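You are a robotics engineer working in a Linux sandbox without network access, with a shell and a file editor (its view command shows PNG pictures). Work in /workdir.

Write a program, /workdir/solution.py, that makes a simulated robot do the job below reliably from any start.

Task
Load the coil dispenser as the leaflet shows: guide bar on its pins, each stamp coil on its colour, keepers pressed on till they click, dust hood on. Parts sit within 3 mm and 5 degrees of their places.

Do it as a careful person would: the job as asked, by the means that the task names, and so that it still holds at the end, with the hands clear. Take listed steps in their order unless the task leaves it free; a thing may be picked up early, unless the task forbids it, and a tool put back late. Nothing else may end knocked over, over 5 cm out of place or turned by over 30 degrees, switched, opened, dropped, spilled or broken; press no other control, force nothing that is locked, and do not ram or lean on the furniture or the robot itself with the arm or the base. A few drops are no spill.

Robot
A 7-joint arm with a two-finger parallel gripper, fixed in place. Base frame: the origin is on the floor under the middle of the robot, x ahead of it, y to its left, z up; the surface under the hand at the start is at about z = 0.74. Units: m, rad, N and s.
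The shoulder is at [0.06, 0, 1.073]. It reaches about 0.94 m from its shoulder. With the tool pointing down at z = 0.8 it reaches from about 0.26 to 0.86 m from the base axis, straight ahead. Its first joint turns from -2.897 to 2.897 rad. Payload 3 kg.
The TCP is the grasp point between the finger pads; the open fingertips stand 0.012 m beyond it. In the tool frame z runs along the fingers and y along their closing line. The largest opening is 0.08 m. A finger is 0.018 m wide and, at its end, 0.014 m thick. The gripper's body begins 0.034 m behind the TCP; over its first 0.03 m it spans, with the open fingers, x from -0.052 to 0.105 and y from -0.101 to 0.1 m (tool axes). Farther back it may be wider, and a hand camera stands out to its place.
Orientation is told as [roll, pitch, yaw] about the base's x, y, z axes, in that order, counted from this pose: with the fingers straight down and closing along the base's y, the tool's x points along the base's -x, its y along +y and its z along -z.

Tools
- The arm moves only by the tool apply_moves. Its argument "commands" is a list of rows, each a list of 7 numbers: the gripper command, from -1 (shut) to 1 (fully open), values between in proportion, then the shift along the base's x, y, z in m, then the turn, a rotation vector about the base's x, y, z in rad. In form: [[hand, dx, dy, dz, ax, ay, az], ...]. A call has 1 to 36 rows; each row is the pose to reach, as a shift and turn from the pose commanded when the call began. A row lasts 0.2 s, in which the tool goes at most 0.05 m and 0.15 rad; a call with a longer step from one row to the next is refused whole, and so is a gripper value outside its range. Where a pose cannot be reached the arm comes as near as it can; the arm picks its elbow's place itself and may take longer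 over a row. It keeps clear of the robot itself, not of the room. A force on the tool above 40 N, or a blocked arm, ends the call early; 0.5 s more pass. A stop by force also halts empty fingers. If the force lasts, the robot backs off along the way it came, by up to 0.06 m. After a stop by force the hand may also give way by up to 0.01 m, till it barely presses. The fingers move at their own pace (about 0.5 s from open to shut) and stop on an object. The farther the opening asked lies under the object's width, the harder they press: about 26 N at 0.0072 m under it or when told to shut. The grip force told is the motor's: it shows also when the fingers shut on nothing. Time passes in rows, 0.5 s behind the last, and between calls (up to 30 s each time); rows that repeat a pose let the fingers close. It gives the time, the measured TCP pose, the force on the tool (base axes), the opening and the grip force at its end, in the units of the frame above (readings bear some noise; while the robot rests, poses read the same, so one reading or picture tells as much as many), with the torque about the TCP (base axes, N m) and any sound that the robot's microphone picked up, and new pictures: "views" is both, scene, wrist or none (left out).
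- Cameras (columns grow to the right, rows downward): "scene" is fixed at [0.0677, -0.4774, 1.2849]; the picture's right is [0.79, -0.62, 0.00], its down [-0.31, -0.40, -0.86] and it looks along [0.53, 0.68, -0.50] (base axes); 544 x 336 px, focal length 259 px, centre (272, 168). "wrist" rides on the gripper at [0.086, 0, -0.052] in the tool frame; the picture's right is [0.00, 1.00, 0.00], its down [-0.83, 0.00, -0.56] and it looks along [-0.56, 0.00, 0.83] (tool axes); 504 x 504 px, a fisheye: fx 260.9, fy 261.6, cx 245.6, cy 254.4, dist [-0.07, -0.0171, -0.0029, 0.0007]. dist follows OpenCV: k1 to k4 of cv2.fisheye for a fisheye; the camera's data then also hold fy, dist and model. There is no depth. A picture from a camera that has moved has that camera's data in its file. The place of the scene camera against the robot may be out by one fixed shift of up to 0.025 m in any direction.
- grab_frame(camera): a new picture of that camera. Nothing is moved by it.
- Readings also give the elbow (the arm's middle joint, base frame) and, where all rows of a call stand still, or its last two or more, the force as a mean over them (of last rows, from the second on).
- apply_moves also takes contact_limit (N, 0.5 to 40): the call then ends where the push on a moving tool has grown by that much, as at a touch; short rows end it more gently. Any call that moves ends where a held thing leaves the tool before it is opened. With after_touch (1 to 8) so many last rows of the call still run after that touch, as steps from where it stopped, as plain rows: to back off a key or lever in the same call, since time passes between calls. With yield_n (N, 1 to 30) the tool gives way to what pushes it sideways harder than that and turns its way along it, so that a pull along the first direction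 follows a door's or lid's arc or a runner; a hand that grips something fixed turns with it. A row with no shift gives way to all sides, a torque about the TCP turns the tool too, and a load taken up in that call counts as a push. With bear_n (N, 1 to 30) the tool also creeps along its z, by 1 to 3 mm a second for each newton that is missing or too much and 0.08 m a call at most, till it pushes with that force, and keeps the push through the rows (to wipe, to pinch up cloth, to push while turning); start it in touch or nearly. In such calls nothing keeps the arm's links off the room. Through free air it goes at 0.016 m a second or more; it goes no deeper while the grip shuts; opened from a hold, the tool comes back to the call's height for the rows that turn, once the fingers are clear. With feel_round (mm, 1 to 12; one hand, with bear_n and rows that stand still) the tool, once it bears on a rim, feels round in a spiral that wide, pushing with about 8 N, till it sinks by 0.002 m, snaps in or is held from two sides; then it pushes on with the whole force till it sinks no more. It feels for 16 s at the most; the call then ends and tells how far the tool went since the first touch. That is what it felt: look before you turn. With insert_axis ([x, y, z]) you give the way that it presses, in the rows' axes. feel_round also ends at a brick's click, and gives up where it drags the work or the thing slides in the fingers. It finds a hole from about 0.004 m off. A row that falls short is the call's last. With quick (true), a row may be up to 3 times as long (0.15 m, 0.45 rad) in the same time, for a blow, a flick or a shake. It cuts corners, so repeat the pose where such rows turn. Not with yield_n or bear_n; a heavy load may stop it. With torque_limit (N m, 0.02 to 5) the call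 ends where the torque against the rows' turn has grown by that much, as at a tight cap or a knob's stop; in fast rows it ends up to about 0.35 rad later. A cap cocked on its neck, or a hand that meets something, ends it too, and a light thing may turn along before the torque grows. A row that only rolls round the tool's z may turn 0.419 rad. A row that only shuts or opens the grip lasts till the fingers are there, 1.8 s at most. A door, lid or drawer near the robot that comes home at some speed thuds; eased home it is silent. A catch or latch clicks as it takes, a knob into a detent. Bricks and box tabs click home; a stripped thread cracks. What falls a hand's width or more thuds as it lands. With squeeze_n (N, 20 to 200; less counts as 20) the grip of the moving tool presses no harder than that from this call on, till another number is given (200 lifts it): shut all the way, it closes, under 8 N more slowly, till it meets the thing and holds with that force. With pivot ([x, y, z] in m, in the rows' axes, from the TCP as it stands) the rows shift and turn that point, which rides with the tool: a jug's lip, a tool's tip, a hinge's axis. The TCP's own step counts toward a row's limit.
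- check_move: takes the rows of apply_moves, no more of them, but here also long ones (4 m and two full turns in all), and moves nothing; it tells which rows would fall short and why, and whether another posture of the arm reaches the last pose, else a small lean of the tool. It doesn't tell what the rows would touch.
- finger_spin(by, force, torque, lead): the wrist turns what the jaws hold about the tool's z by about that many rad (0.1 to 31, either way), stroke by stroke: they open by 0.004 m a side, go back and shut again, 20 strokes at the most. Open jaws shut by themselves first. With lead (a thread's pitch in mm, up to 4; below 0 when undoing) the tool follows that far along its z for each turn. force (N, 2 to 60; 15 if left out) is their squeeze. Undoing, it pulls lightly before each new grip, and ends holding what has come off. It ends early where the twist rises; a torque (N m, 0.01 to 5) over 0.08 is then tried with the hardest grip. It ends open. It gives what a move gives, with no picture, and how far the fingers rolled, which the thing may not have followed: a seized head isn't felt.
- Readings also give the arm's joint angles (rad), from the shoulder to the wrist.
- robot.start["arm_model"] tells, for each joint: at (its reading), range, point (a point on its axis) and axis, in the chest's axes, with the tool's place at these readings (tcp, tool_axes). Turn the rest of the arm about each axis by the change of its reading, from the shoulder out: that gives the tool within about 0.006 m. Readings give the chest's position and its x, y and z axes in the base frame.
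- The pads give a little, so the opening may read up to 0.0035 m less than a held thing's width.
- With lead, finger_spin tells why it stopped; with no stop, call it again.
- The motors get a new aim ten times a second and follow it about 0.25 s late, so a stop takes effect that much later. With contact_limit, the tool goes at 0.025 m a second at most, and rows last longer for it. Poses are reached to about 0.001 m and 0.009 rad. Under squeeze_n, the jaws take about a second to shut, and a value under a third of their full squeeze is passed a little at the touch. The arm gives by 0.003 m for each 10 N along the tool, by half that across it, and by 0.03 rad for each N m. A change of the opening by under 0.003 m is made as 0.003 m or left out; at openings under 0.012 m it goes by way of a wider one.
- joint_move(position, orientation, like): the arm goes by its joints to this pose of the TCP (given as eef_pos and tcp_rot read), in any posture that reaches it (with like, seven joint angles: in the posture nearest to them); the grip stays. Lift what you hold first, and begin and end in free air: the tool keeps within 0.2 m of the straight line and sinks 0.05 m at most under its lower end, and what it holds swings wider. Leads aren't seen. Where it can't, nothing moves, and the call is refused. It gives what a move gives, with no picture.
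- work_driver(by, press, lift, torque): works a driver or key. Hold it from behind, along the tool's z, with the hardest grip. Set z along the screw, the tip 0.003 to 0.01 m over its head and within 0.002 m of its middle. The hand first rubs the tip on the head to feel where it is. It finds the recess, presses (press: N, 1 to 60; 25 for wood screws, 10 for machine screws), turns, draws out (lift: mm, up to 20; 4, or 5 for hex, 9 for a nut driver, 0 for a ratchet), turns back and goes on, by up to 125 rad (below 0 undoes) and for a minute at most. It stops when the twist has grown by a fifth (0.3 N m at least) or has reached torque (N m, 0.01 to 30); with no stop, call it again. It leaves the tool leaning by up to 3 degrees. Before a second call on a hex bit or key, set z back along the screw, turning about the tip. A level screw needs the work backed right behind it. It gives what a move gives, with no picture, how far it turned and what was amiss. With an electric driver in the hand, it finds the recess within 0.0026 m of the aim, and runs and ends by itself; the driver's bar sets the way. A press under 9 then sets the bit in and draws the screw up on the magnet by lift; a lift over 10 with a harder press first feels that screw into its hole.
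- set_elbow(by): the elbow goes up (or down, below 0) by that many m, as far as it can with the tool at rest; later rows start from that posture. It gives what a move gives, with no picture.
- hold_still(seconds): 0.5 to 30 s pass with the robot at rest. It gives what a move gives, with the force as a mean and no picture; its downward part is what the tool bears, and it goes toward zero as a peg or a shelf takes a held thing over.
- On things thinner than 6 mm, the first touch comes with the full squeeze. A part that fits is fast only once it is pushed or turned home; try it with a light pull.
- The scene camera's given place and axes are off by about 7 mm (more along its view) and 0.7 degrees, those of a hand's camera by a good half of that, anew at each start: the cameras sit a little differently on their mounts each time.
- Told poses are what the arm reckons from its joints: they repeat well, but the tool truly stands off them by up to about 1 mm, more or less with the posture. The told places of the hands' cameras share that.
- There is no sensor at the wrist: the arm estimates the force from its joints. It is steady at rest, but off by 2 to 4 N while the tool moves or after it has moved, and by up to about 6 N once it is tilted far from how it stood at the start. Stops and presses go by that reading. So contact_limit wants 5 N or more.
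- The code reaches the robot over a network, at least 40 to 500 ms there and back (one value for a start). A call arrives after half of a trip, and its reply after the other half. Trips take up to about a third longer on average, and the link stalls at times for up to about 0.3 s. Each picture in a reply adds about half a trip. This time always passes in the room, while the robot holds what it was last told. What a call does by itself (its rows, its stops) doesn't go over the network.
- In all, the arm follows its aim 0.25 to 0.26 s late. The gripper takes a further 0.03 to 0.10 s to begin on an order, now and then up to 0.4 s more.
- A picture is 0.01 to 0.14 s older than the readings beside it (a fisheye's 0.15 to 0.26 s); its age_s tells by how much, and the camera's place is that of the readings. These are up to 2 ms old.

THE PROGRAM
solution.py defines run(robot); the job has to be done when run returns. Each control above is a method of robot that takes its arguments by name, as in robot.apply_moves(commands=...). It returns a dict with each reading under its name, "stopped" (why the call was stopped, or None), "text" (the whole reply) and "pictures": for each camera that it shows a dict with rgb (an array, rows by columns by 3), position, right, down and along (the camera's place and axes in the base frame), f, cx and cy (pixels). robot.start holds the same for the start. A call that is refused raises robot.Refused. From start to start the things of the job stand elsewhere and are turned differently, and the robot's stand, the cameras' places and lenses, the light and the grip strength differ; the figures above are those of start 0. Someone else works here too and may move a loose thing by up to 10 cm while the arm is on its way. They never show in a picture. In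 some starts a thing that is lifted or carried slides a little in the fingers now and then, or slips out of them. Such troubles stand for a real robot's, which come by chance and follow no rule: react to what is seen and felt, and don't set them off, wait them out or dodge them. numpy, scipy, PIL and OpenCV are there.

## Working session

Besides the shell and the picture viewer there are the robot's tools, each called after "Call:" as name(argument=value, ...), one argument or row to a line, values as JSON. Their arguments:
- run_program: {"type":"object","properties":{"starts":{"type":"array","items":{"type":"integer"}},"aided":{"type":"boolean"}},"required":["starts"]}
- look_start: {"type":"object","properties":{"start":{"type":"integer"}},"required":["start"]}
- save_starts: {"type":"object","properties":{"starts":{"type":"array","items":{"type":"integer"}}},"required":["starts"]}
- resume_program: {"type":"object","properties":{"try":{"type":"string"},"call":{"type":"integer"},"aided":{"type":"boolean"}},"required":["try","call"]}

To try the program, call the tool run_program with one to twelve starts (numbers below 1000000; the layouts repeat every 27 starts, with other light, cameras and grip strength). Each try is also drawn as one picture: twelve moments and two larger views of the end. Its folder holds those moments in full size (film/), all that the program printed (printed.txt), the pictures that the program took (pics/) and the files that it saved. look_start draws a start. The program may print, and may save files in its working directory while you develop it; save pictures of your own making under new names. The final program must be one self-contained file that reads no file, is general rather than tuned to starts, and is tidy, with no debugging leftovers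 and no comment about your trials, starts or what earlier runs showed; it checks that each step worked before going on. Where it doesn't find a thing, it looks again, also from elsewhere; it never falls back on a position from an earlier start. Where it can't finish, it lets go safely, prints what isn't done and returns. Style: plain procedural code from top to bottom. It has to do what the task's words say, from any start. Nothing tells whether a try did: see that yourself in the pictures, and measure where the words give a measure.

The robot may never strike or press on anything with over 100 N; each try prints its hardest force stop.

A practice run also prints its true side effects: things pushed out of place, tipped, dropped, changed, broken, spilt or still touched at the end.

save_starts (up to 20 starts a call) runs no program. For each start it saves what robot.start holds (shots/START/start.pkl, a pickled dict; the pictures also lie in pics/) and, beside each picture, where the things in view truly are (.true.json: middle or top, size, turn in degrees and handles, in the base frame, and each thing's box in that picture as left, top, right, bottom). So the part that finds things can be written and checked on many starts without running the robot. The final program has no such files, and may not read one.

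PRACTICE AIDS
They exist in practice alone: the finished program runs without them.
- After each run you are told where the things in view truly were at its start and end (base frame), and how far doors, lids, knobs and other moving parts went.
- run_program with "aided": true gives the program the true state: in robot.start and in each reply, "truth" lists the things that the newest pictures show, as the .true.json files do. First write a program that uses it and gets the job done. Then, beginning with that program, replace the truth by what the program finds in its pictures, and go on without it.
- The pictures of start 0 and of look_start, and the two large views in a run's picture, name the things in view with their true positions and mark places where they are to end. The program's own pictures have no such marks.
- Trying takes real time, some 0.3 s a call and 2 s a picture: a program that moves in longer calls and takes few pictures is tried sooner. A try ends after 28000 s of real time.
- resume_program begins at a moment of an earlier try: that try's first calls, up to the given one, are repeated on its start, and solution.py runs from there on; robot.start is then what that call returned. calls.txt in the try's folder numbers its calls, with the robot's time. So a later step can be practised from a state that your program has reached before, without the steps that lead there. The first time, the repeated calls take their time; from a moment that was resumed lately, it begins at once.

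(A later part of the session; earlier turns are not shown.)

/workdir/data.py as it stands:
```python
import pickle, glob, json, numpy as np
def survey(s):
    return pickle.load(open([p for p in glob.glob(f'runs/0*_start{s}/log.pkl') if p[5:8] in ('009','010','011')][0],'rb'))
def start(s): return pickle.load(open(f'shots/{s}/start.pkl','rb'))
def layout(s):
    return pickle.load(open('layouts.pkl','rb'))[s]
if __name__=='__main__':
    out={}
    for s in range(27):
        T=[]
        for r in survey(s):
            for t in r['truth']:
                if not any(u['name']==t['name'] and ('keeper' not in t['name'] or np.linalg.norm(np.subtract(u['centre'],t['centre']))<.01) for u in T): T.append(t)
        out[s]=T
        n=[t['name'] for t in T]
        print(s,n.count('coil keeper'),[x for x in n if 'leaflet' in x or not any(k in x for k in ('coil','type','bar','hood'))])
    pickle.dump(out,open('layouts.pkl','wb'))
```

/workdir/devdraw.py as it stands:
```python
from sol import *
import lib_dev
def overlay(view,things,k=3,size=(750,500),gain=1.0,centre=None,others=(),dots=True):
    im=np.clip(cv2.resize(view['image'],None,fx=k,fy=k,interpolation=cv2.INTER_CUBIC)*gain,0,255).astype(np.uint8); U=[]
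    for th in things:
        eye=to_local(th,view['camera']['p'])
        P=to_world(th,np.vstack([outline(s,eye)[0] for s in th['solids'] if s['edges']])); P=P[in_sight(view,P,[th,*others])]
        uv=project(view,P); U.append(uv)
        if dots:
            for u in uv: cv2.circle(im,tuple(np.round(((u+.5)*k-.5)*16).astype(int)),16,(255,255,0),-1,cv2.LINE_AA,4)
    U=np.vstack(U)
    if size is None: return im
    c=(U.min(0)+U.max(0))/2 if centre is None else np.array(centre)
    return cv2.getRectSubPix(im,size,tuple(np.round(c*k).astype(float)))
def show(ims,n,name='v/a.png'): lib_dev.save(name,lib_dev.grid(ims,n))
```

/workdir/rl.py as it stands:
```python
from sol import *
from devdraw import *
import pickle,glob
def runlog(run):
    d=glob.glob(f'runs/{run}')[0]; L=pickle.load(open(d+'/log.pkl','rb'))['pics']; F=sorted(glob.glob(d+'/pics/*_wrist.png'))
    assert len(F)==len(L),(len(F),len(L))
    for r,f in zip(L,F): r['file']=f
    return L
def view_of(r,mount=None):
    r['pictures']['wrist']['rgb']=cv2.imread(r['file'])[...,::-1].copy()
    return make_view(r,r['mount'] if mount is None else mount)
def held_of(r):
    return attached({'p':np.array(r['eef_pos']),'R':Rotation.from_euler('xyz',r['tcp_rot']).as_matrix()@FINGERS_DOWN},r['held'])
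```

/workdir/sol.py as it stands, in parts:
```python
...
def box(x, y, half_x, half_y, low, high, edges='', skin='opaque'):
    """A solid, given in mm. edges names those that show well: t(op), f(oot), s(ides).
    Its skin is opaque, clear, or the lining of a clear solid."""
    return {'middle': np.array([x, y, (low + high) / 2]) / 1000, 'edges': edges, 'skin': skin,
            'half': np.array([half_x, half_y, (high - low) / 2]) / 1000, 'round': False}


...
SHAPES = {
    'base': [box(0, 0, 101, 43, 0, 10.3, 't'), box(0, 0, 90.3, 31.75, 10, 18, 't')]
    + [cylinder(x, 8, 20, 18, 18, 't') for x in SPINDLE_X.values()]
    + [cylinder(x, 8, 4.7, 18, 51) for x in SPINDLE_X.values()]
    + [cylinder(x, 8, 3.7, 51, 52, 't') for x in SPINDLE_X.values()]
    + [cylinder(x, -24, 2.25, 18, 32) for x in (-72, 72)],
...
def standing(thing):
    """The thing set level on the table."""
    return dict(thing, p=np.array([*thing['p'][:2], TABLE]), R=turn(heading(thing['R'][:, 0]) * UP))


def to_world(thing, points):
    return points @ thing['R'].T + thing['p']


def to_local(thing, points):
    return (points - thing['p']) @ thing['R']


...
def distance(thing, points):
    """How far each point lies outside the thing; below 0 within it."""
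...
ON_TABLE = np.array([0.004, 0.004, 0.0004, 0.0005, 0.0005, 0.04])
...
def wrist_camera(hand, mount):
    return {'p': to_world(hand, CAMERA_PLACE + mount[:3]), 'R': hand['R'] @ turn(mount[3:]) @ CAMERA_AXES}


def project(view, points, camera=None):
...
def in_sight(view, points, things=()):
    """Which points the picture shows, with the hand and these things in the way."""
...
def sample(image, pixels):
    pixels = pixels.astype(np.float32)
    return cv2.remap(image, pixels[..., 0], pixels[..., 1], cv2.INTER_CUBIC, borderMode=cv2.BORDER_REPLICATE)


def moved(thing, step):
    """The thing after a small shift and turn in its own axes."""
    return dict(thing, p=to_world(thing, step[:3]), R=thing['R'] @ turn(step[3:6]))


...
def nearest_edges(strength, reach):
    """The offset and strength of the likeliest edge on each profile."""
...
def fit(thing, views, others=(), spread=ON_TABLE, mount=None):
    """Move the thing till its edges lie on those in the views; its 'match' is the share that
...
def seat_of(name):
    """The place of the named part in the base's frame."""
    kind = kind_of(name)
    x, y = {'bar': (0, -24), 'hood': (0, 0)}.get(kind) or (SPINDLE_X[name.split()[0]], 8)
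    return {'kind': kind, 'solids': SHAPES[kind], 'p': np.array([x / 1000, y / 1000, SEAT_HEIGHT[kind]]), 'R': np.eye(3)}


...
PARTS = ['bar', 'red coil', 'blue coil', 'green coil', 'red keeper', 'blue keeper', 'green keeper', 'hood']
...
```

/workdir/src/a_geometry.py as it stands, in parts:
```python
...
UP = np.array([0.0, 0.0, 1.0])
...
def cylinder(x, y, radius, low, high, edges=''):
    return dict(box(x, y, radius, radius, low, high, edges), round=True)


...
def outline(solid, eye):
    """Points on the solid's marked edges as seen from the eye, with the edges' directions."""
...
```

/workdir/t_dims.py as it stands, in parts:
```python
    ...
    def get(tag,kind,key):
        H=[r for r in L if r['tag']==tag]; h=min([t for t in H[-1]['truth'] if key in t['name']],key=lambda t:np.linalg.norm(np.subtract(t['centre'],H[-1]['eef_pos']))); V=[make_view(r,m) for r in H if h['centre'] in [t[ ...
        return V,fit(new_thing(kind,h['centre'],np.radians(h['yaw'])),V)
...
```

View /workdir/v/a.png

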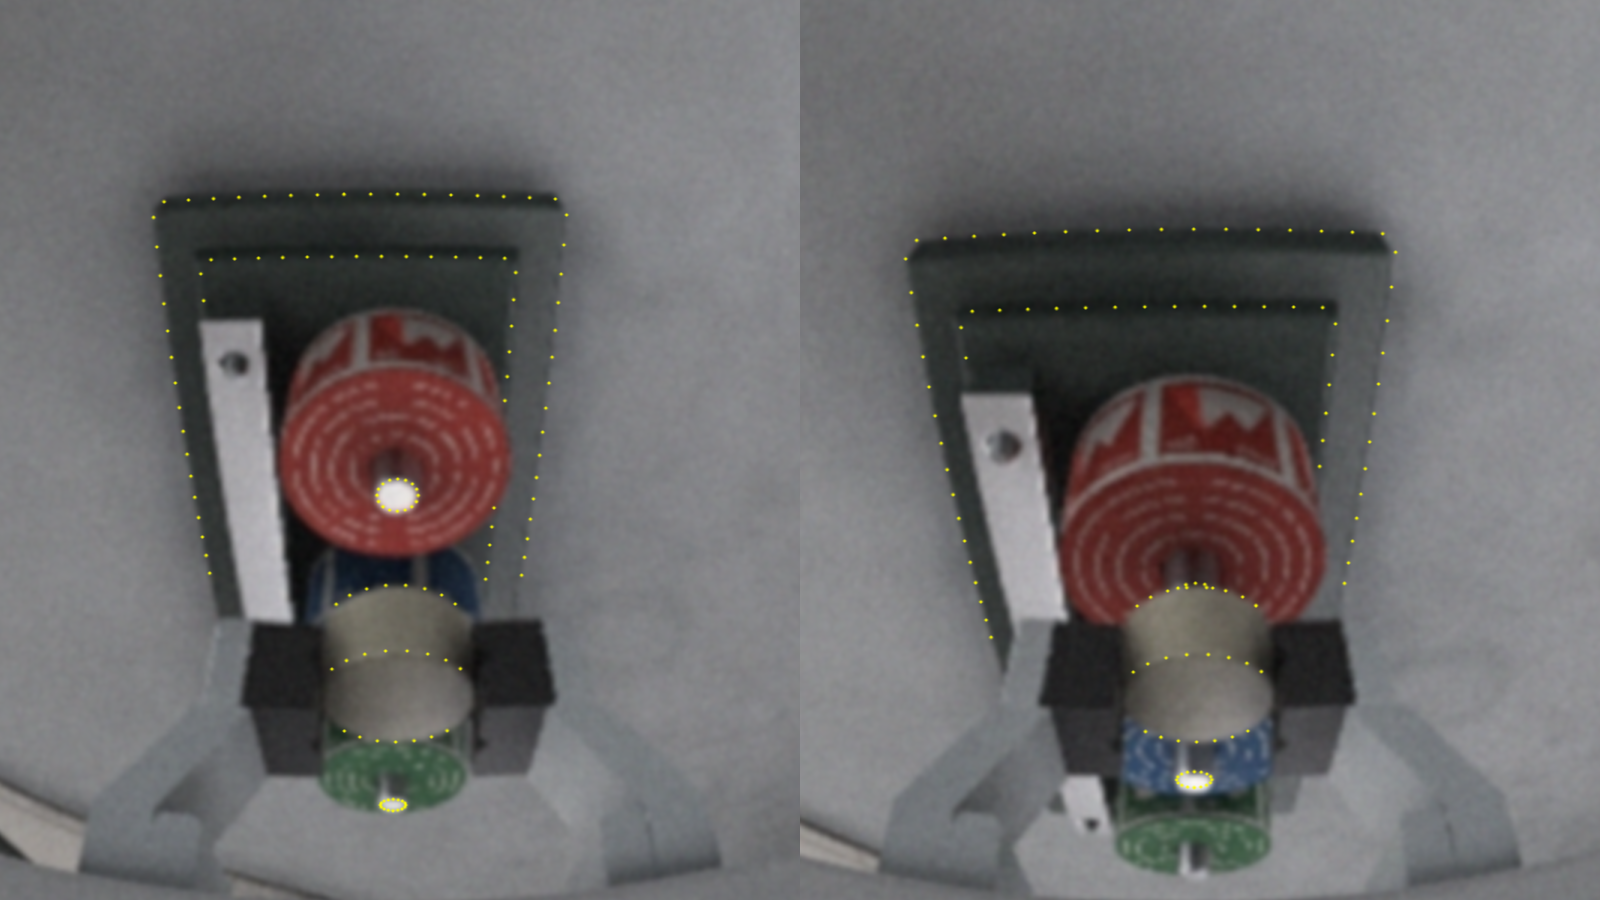

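```bash
cd /workdir && cat > t_bench.py <<'EOF'
from rl import *
import sol,sys,re
np.set_printoptions(precision=2,suppress=True,linewidth=200)
def cases(runs):
    C=[]
    for run in runs:
        L=runlog(run); ref=standing(L[7]['things']['base'])
        for i,r in enumerate(L):
            if r['held'] and 'base' in r['things'] and distance(r['things']['base'],np.array(r['eef_pos']))<0.13:
                n=len(r['things']['base']['solids'])-r.get('nbase',13); k={0:0,3:1,6:2,9:3,12:4,13:5,14:6,15:7}[n]
                C.append(dict(run=run,i=i,view=view_of(r),held=held_of(r),k=k,ref=ref,r=r))
    return C
def loaded(base,k,edges):
    S=list(SHAPES['base'])
    for n in PARTS[:k]:
        pl=seat_of(n); S+=[dict(s,middle=s['middle']+pl['p'],edges=edges.get(pl['kind'],['']*3)[j]) for j,s in enumerate(pl['solids'])]
    return dict(base,solids=S)
def bench(C,edges,label):
    rng=np.random.default_rng(0); E={}
    for c in C:
        b=loaded(c['ref'],c['k'],edges); g=fit(moved(b,np.r_[rng.normal(size=2)*0.0015,0,0,0,rng.normal()*0.01]),[c['view']],[c['held']])
        s=seat_of(PARTS[c['k']])['p']; e=1000*(to_local(b,to_world(g,s))-s)
        sign=np.sign(c['view']['hand']['R'][:,0]@b['R'][:,0])
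        E.setdefault(c['held']['kind'],[]).append([e[0]*sign,e[1]*sign,e[2],g['match']])
    print(label)
    for k,v in E.items(): v=np.array(v); print('  %6s n%d'%(k,len(v)),'mean',v.mean(0),'sd',v.std(0)[:3],'max',abs(v).max(0)[:2],'minmatch %.2f'%v[:,3].min())
if __name__=='__main__':
    C=[c for c in cases(['014_start0','015_start29','015_start30','015_start32','015_start31','015_start28'])]
    bench(C,{},'now')
    SHAPES['base'][0]['edges']='tf'; bench(C,{},'ledge tf')
    SHAPES['base'][1]=box(0,0,90.3,31.75,10.3,18,'tf'); bench(C,{},'both tf')
    bench(C,{'coil':['t','','']},'+coil t')
    bench(C,{'coil':['t','',''],'bar':['t','t','t'],'keeper':['t']},'+all t')
EOF
OMP_NUM_THREADS=1 python3 t_bench.py; cat t_dims.py | head -40
```

```text
now
     bar n12 mean [-0.46 -0.09  0.17  0.84] sd [0.34 0.4  0.42] max [1.06 0.7 ] minmatch 0.76
    coil n26 mean [-0.27 -0.13 -0.2   0.85] sd [0.41 0.22 0.14] max [1.34 0.52] minmatch 0.73
  keeper n41 mean [ 0.54 -0.16 -0.11  0.82] sd [0.9  0.24 0.2 ] max [2.35 0.58] minmatch 0.70
    hood n8 mean [ 1.16  0.13 -0.15  0.85] sd [1.44 0.34 0.24] max [3.77 0.73] minmatch 0.74
ledge tf
     bar n12 mean [-0.49 -0.08  0.15  0.83] sd [0.39 0.43 0.39] max [1.22 0.82] minmatch 0.74
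    coil n26 mean [-0.41 -0.12 -0.24  0.84] sd [0.49 0.22 0.16] max [1.49 0.52] minmatch 0.68
  keeper n41 mean [-0.23 -0.14 -0.29  0.82] sd [1.21 0.23 0.27] max [2.46 0.58] minmatch 0.67
    hood n8 mean [ 1.16  0.13 -0.15  0.85] sd [1.44 0.34 0.24] max [3.77 0.73] minmatch 0.74
both tf
     bar n12 mean [-0.45 -0.11  0.17  0.83] sd [0.33 0.38 0.43] max [1.16 0.69] minmatch 0.75
    coil n26 mean [-0.42 -0.12 -0.25  0.84] sd [0.43 0.22 0.15] max [1.44 0.52] minmatch 0.72
  keeper n41 mean [-0.43 -0.14 -0.31  0.79] sd [0.99 0.23 0.24] max [2.07 0.58] minmatch 0.62
    hood n8 mean [ 0.87  0.13 -0.14  0.85] sd [0.92 0.34 0.24] max [2.96 0.73] minmatch 0.75
+coil t
     bar n12 mean [-0.45 -0.11  0.17  0.83] sd [0.33 0.38 0.43] max [1.16 0.69] minmatch 0.75
    coil n26 mean [-0.5  -0.13 -0.21  0.79] sd [0.41 0.23 0.18] max [1.44 0.54] minmatch 0.72
  keeper n41 mean [-0.86 -0.14 -0.22  0.76] sd [0.55 0.23 0.24] max [1.58 0.64] minmatch 0.66
    hood n8 mean [ 0.48  0.17 -0.03  0.77] sd [0.61 0.33 0.19] max [1.3  0.77] minmatch 0.69
+all t
     bar n12 mean [-0.45 -0.11  0.17  0.83] sd [0.33 0.38 0.43] max [1.16 0.69] minmatch 0.75
    coil n26 mean [-0.47 -0.19 -0.29  0.8 ] sd [0.41 0.28 0.19] max [1.46 0.7 ] minmatch 0.72
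  keeper n41 mean [-0.59 -0.21 -0.25  0.75] sd [0.62 0.25 0.24] max [1.57 0.73] minmatch 0.68
    hood n8 mean [ 0.2   0.13 -0.15  0.8 ] sd [0.27 0.3  0.27] max [0.52 0.58] minmatch 0.75
from devdraw import *
from data import *
np.set_printoptions(precision=2,suppress=True,linewidth=200)
def tune(kind,make,x0,V,g,steps=(0.6,0.3,0.15),others=()):
    x=np.array(x0,float)
    def sc(x):
        t=dict(g,solids=make(*x)); tot=[]
        for v in V:
            st=edge_profiles(v,t,others,1,None)[0]; st=st[:,st.shape[1]//2]; tot.append(st/(st+15))
        return np.concatenate(tot).mean()
    for st in steps:
        for rep in range(2):
            for i in range(len(x)):
                c=[x+d*st*np.eye(len(x))[i] for d in (-2,-1,0,1,2)]; x=c[int(np.argmax([sc(y) for y in c]))]
            g=fit(dict(g,solids=make(*x)),V,others,spread=ON_TABLE*[.3,.3,.1,1,1,.3])
    print(kind,x,'match %.2f'%g['match'],g['p']*1000); return g
if __name__=='__main__':
    L=pickle.load(open('runs/006_start12/log.pkl','rb'))
    B=[r for r in L if r['tag']=='base']; b=[t for t in B[-1]['truth'] if 'base' in t['name']][0]; m=np.zeros(6); V=[make_view(r,m) for r in B]
    g=fit(new_thing('base',b['centre'],np.radians(b['yaw'])),V,mount=m); g=fit(g,V,mount=m)
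    def get(tag,kind,key):
        H=[r for r in L if r['tag']==tag]; h=min([t for t in H[-1]['truth'] if key in t['name']],key=lambda t:np.linalg.norm(np.subtract(t['centre'],H[-1]['eef_pos']))); V=[make_view(r,m) for r in H if h['centre'] in [t['centre'] for t in r['truth']]]
        return V,fit(new_thing(kind,h['centre'],np.radians(h['yaw'])),V)
    ims=[]
    V,g=get('hood','hood','hood')
    g=tune('hood',lambda a,b,c,d,e,f,r,z0,z1:[box(0,0,a,b,0,c,'tfs','clear'),box(0,0,d,e,0,f,'tfs','lining'),cylinder(0,0,r,z0,z1,'tfs')],[95,37,50,92,34,47,10.8,50,68],V,g); ims.append(overlay(V[1],[g],k=2,size=(750,500)))
    V,g=get('blue','coil','blue')
    g=tune('coil',lambda r,z0,h,q,zq:[cylinder(0,0,r,z0,h,'tfs'),cylinder(0,0,q,zq,zq,'t')],[22,0,24.5,5.25,24.5],V,g); ims.append(overlay(V[1],[g],k=4))
    V,g=get('keeper','keeper','keeper')
    g=tune('keeper',lambda r,z0,h:[cylinder(0,0,r,z0,h,'tfs')],[11,0,12],V,g); ims.append(overlay(V[1],[g],k=6))
    V,g=get('bar','bar','bar')
    g=tune('bar',lambda a,b,z0,h,r,x:[box(0,0,a,b,z0,h,'tf')]+[cylinder(s*x,0,r,10,10,'t') for s in (1,-1)],[82,6,0,10,2.7,72],V,g); ims.append(overlay(V[1],[g],k=3))
    show(ims,2)
```

```bash
cd /workdir && cat > t_dims2.py <<'EOF'
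from t_bench import *
def groups(view,thing,others,labels,reach=2.5):
    eye=to_local(thing,view['camera']['p']); R=[]
    for so,lab in zip(thing['solids'],labels):
        for mark in so['edges']:
            P,A=outline(dict(so,edges=mark),eye); seen=in_sight(view,to_world(thing,P),[thing,*others]); P,A=P[seen],A[seen]
            if not len(P): continue
            N=(P-so['middle'])*[1,1,0]
            if mark!='s': N=np.cross(A,UP)*np.sign((np.cross(A,UP)*N).sum(1))[:,None]
            N/=np.linalg.norm(N,axis=1,keepdims=True)
            px=project(view,to_world(thing,P)); al=project(view,to_world(thing,P+1e-4*A))-px; al/=np.linalg.norm(al,axis=1,keepdims=True); ac=al[:,::-1]*[1,-1]
            off=np.arange(-reach-1,reach+1.1,0.5); lines=px[:,None]+off[:,None]*ac[:,None]
            col=sum(sample(view['image'],lines+s*al[:,None]) for s in(-1,0,1))/3; st=np.linalg.norm(col[:,2:]-col[:,:-2],axis=2)
            o,pk=nearest_edges(st,reach); sl=lambda Q:((project(view,Q)-px)*ac).sum(1)/1e-5
            J=np.array([sl(to_world(moved(thing,s),P)) for s in 1e-5*np.eye(6)]).T
            dn,dz=sl(to_world(thing,P+1e-5*N)),sl(to_world(thing,P+1e-5*UP)); face=(N*(eye-P)).sum(1)>0
            for k in range(len(P)):
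                R.append((lab+' '+mark+('' if so['round'] else 'x' if abs(N[k,0])>.5 else 'y'),face[k],o[k],pk[k],J[k],dn[k],dz[k]))
    return R
def solve(RR,spread,split=False):
    key=lambda r:r[0]+(('N' if r[1] else 'F') if split else '')
    G=sorted({key(r) for R in RR for r in R}); x=np.zeros(2*len(G))
    for it in range(6):
        H=np.eye(len(x))/0.0007**2; g=np.zeros(len(x)); stats={}
        for R in RR:
            o=np.array([r[2] for r in R]); pk=np.array([r[3] for r in R]); J=np.array([r[4] for r in R]); D=np.zeros((len(R),len(x)))
            for k,r in enumerate(R): j=G.index(key(r)); D[k,2*j:2*j+2]=r[5:7]
            s=np.zeros(6)
            for _ in range(4):
                w=np.clip(pk/10,0,1)**2/(1+((o-D@x-J@s)/0.6)**2); A=J.T*w@J+np.diag(spread**-2.)*4; s=np.linalg.solve(A,J.T*w@(o-D@x))
            B=J.T*w@D; H+=D.T*w@D-B.T@np.linalg.solve(A,B); g+=D.T*w@o-B.T@np.linalg.solve(A,J.T*w@o)
            for r,e in zip(R,o-D@x-J@s): stats.setdefault(key(r),[]).append((e,r[3]))
        x=np.linalg.solve(H,g)
    for j,n in enumerate(G):
        v=np.array(stats[n]); print('%-14s n%5d dr %5.2f dz %5.2f  inl %.2f peak %.0f'%(n,len(v),1000*x[2*j],1000*x[2*j+1],(abs(v[:,0])<0.7).mean(),np.median(v[:,1])))
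if __name__=='__main__':
    runs=['014_start0','015_start29','015_start30','015_start32','015_start31','015_start28']
    C=cases(runs); SHAPES['base'][0]['edges']='tf'; SHAPES['base'][1]=box(0,0,90.3,31.75,10.3,18,'tf')
    lab=['ledge','deck']+['disc']*3+['']*3+['tip']*3+['']*2+['bar','hole','hole']+['coil','coil0','coilhole']*3+['keeper']*3
    E={'coil':['t','','t'],'bar':['t','t','t'],'keeper':['t']}; RR=[]
    for c in C:
        b=fit(loaded(c['ref'],c['k'],E),[c['view']],[c['held']],ON_TABLE/4); RR.append(groups(c['view'],b,[c['held']],lab))
    for run in runs:
        L=runlog(run)
        for r in L[1:7]:
            v=view_of(r,L[7]['mount']); b=fit(loaded(standing(L[7]['things']['base']),0,E),[v],[],ON_TABLE/4); RR.append(groups(v,b,[],lab))
    solve(RR,np.array([.001,.001,.0005,.003,.003,.01]))
EOF
OMP_NUM_THREADS=1 python3 t_dims2.py
```

```text
bar tx         n  452 dr  0.09 dz -0.42  inl 0.66 peak 70
bar ty         n 2800 dr  0.10 dz -0.81  inl 0.95 peak 71
coil t         n 4457 dr  0.20 dz  0.47  inl 0.59 peak 26
coilhole t     n 1092 dr  0.16 dz  0.05  inl 0.37 peak 13
deck fx        n  910 dr  0.10 dz -0.52  inl 0.56 peak 14
deck fy        n  908 dr -0.15 dz -1.22  inl 0.54 peak 16
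deck tx        n 1911 dr -0.04 dz  0.05  inl 0.55 peak 15
deck ty        n 3797 dr  0.35 dz -1.13  inl 0.54 peak 13
disc t         n 5496 dr  0.01 dz -0.25  inl 0.93 peak 11
hole t         n 1142 dr  0.24 dz -0.57  inl 0.67 peak 59
keeper t       n 1140 dr -0.06 dz -0.21  inl 0.81 peak 55
ledge fx       n  656 dr -0.31 dz  1.48  inl 0.91 peak 20
ledge fy       n  810 dr -0.41 dz  2.62  inl 0.86 peak 20
ledge tx       n 2343 dr  0.04 dz  0.01  inl 0.81 peak 23
ledge ty       n 6037 dr  0.04 dz -0.32  inl 0.84 peak 27
tip t          n 3711 dr  0.01 dz -0.29  inl 0.83 peak 46
```

```bash
cd /workdir && cat > t_bench2.py <<'EOF'
from t_bench import *
runs=['014_start0','015_start29','015_start30','015_start32','015_start31','015_start28']
LL={run:runlog(run) for run in runs}; C=cases(runs); VV={run:[view_of(r) for r in LL[run][1:7]] for run in runs}
def recal():
    for run in runs:
        m=LL[run][7]['mount'].copy(); V=VV[run]
        for v in V: v['camera']=wrist_camera(v['hand'],m)
        b=dict(standing(LL[run][7]['things']['base']),solids=SHAPES['base'])
        for _ in range(2): b=fit(b,V,mount=m)
        for c in C:
            if c['run']==run: c['ref']=standing(b); c['view']['camera']=wrist_camera(c['view']['hand'],m)
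def bench(edges,label,spread=ON_TABLE,pair=False):
    rng=np.random.default_rng(0); E={}
    for n,c in enumerate(C):
        V=[c['view']]
        if pair:
            if n and C[n-1]['run']==c['run'] and C[n-1]['i']==c['i']-1: V.append(C[n-1]['view'])
            else: continue
        b=loaded(c['ref'],c['k'],edges); g=fit(moved(b,np.r_[rng.normal(size=2)*0.0015,0,0,0,rng.normal()*0.01]),V,[c['held']],spread)
        s=seat_of(PARTS[c['k']])['p']; e=1000*(to_local(b,to_world(g,s))-s)
        sign=np.sign(c['view']['hand']['R'][:,0]@b['R'][:,0])
        E.setdefault(c['held']['kind'],[]).append([e[0]*sign,e[1]*sign,e[2],g['match']])
    print('%-22s'%label,' | '.join('%s %.2f+-%.2f max %.1f z%.1f m%.2f'%(k[:3],np.mean(np.array(v)[:,0]),np.std(np.array(v)[:,0]),abs(np.array(v)[:,0]).max(),np.mean(np.array(v)[:,2]),np.array(v)[:,3].min()) for k,v in E.items()),flush=True)
if __name__=='__main__':
    B=SHAPES['base']; B[0]=box(0,0,101,43,2,10.2,'tf'); SHAPES['bar'][:]=[box(0,0,82,6,0,9.5,'tf')]+[cylinder(x,0,2.9,9.5,9.5,'t') for x in(-72,72)]
    SHAPES['coil'][0]=cylinder(0,0,22.2,0,25,'ts'); SHAPES['coil'][2]=cylinder(0,0,5.25,25,25,'t')
    ALL={'coil':['t','',''],'bar':['t','t','t'],'keeper':['t']}; tight=ON_TABLE*[1,1,.25,1,1,1]
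    for name,deck in (('deck t',box(0,0,90.3,31.75,10.2,17.7,'t')),('deck tf',box(0,0,90.3,31.75,10,17.7,'tf')),('deck none',box(0,0,90.3,31.75,10,17.7,''))):
        B[1]=deck; recal(); print(name)
        bench({},'plain'); bench(ALL,'all'); bench(ALL,'all tight',tight); bench({'bar':['t','t','t'],'keeper':['t']},'no coil tight',tight); bench(ALL,'all tight pair',tight,True)
EOF
OMP_NUM_THREADS=1 python3 t_bench2.py
```

```text
deck t
plain                  bar -0.53+-0.59 max 2.1 z0.2 m0.73 | coi -0.37+-0.37 max 1.3 z-0.2 m0.78 | kee -0.40+-0.79 max 2.0 z-0.2 m0.69 | hoo 1.23+-1.43 max 3.8 z-0.1 m0.74
all                    bar -0.53+-0.59 max 2.1 z0.2 m0.73 | coi -0.44+-0.33 max 1.3 z-0.2 m0.75 | kee -0.58+-0.53 max 1.6 z-0.2 m0.73 | hoo 0.20+-0.28 max 0.5 z-0.1 m0.76
all tight              bar -0.58+-0.65 max 2.2 z0.0 m0.71 | coi -0.38+-0.29 max 1.2 z-0.0 m0.75 | kee -0.52+-0.45 max 1.4 z-0.1 m0.75 | hoo 0.23+-0.28 max 0.6 z-0.0 m0.76
no coil tight          bar -0.58+-0.65 max 2.2 z0.0 m0.71 | coi -0.29+-0.31 max 1.2 z-0.0 m0.75 | kee -0.41+-0.51 max 1.4 z-0.0 m0.74 | hoo 0.28+-0.31 max 0.7 z-0.0 m0.79
all tight pair         bar -0.56+-0.59 max 1.8 z0.1 m0.63 | coi -0.44+-0.29 max 1.0 z-0.0 m0.70 | kee -0.58+-0.43 max 1.3 z-0.1 m0.73 | hoo 0.21+-0.17 max 0.4 z-0.0 m0.77
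deck tf
plain                  bar -0.52+-0.58 max 2.1 z0.2 m0.72 | coi -0.36+-0.38 max 1.3 z-0.2 m0.75 | kee -0.41+-0.71 max 1.9 z-0.2 m0.71 | hoo 0.91+-0.98 max 3.1 z-0.1 m0.75
all                    bar -0.52+-0.58 max 2.1 z0.2 m0.72 | coi -0.42+-0.34 max 1.3 z-0.2 m0.73 | kee -0.59+-0.51 max 1.5 z-0.2 m0.76 | hoo 0.22+-0.27 max 0.6 z-0.1 m0.75
all tight              bar -0.57+-0.63 max 2.2 z0.0 m0.70 | coi -0.37+-0.29 max 1.2 z-0.0 m0.70 | kee -0.51+-0.45 max 1.3 z-0.0 m0.73 | hoo 0.22+-0.27 max 0.6 z-0.0 m0.75
no coil tight          bar -0.57+-0.63 max 2.2 z0.0 m0.70 | coi -0.28+-0.30 max 1.2 z-0.0 m0.70 | kee -0.39+-0.50 max 1.4 z-0.0 m0.71 | hoo 0.26+-0.31 max 0.6 z-0.0 m0.78
all tight pair         bar -0.52+-0.51 max 1.5 z0.1 m0.59 | coi -0.43+-0.30 max 1.0 z-0.0 m0.68 | kee -0.56+-0.42 max 1.3 z-0.1 m0.72 | hoo 0.21+-0.15 max 0.4 z-0.0 m0.75
deck none
plain                  bar -0.46+-0.62 max 2.2 z0.2 m0.75 | coi -0.32+-0.39 max 1.2 z-0.1 m0.81 | kee -0.39+-0.73 max 1.9 z-0.2 m0.80 | hoo 1.54+-1.40 max 4.0 z-0.0 m0.65
all                    bar -0.46+-0.62 max 2.2 z0.2 m0.75 | coi -0.40+-0.34 max 1.2 z-0.1 m0.77 | kee -0.56+-0.51 max 1.4 z-0.2 m0.78 | hoo 0.28+-0.24 max 0.6 z-0.0 m0.78
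all tight              bar -0.52+-0.68 max 2.3 z0.0 m0.75 | coi -0.37+-0.30 max 1.1 z-0.0 m0.77 | kee -0.49+-0.46 max 1.3 z-0.0 m0.79 | hoo 0.29+-0.26 max 0.7 z-0.0 m0.77
no coil tight          bar -0.52+-0.68 max 2.3 z0.0 m0.75 | coi -0.26+-0.34 max 1.1 z-0.0 m0.82 | kee -0.39+-0.53 max 1.3 z-0.0 m0.81 | hoo 0.35+-0.30 max 0.8 z-0.0 m0.81
all tight pair         bar -0.46+-0.55 max 1.6 z0.1 m0.67 | coi -0.40+-0.29 max 1.0 z-0.0 m0.73 | kee -0.55+-0.42 max 1.2 z-0.0 m0.74 | hoo 0.28+-0.14 max 0.4 z-0.0 m0.77
```

```bash
cd /workdir && ls && wc -l src/*.py
```

```text
build.sh
data.py
dbg.py
devdraw.py
exp_aided1.py
exp_survey.py
fitdev.py
fixed0.pkl
fixed1.pkl
layouts.pkl
lib_dev.py
mounts.pkl
mounts2.pkl
o0.txt
o1.txt
pics
rl.py
runs
shots
sol.py
solution.py
src
start0
t1.py
t2.py
t3.py
t4.py
t5.py
t6.py
t7.py
t8.py
t9.py
t_bar.py
t_base.py
t_bench.py
t_bench2.py
t_cal.py
t_cal2.py
t_dims.py
t_dims2.py
t_grasp.py
t_hard.py
t_hard2.py
t_hood.py
t_leaf.py
t_parts.py
t_plan_view.py
v
  159 src/a_geometry.py
  144 src/b_camera.py
  205 src/c_detect.py
  209 src/d_plan.py
   92 src/e_move.py
  270 src/f_job.py
 1079 total
```

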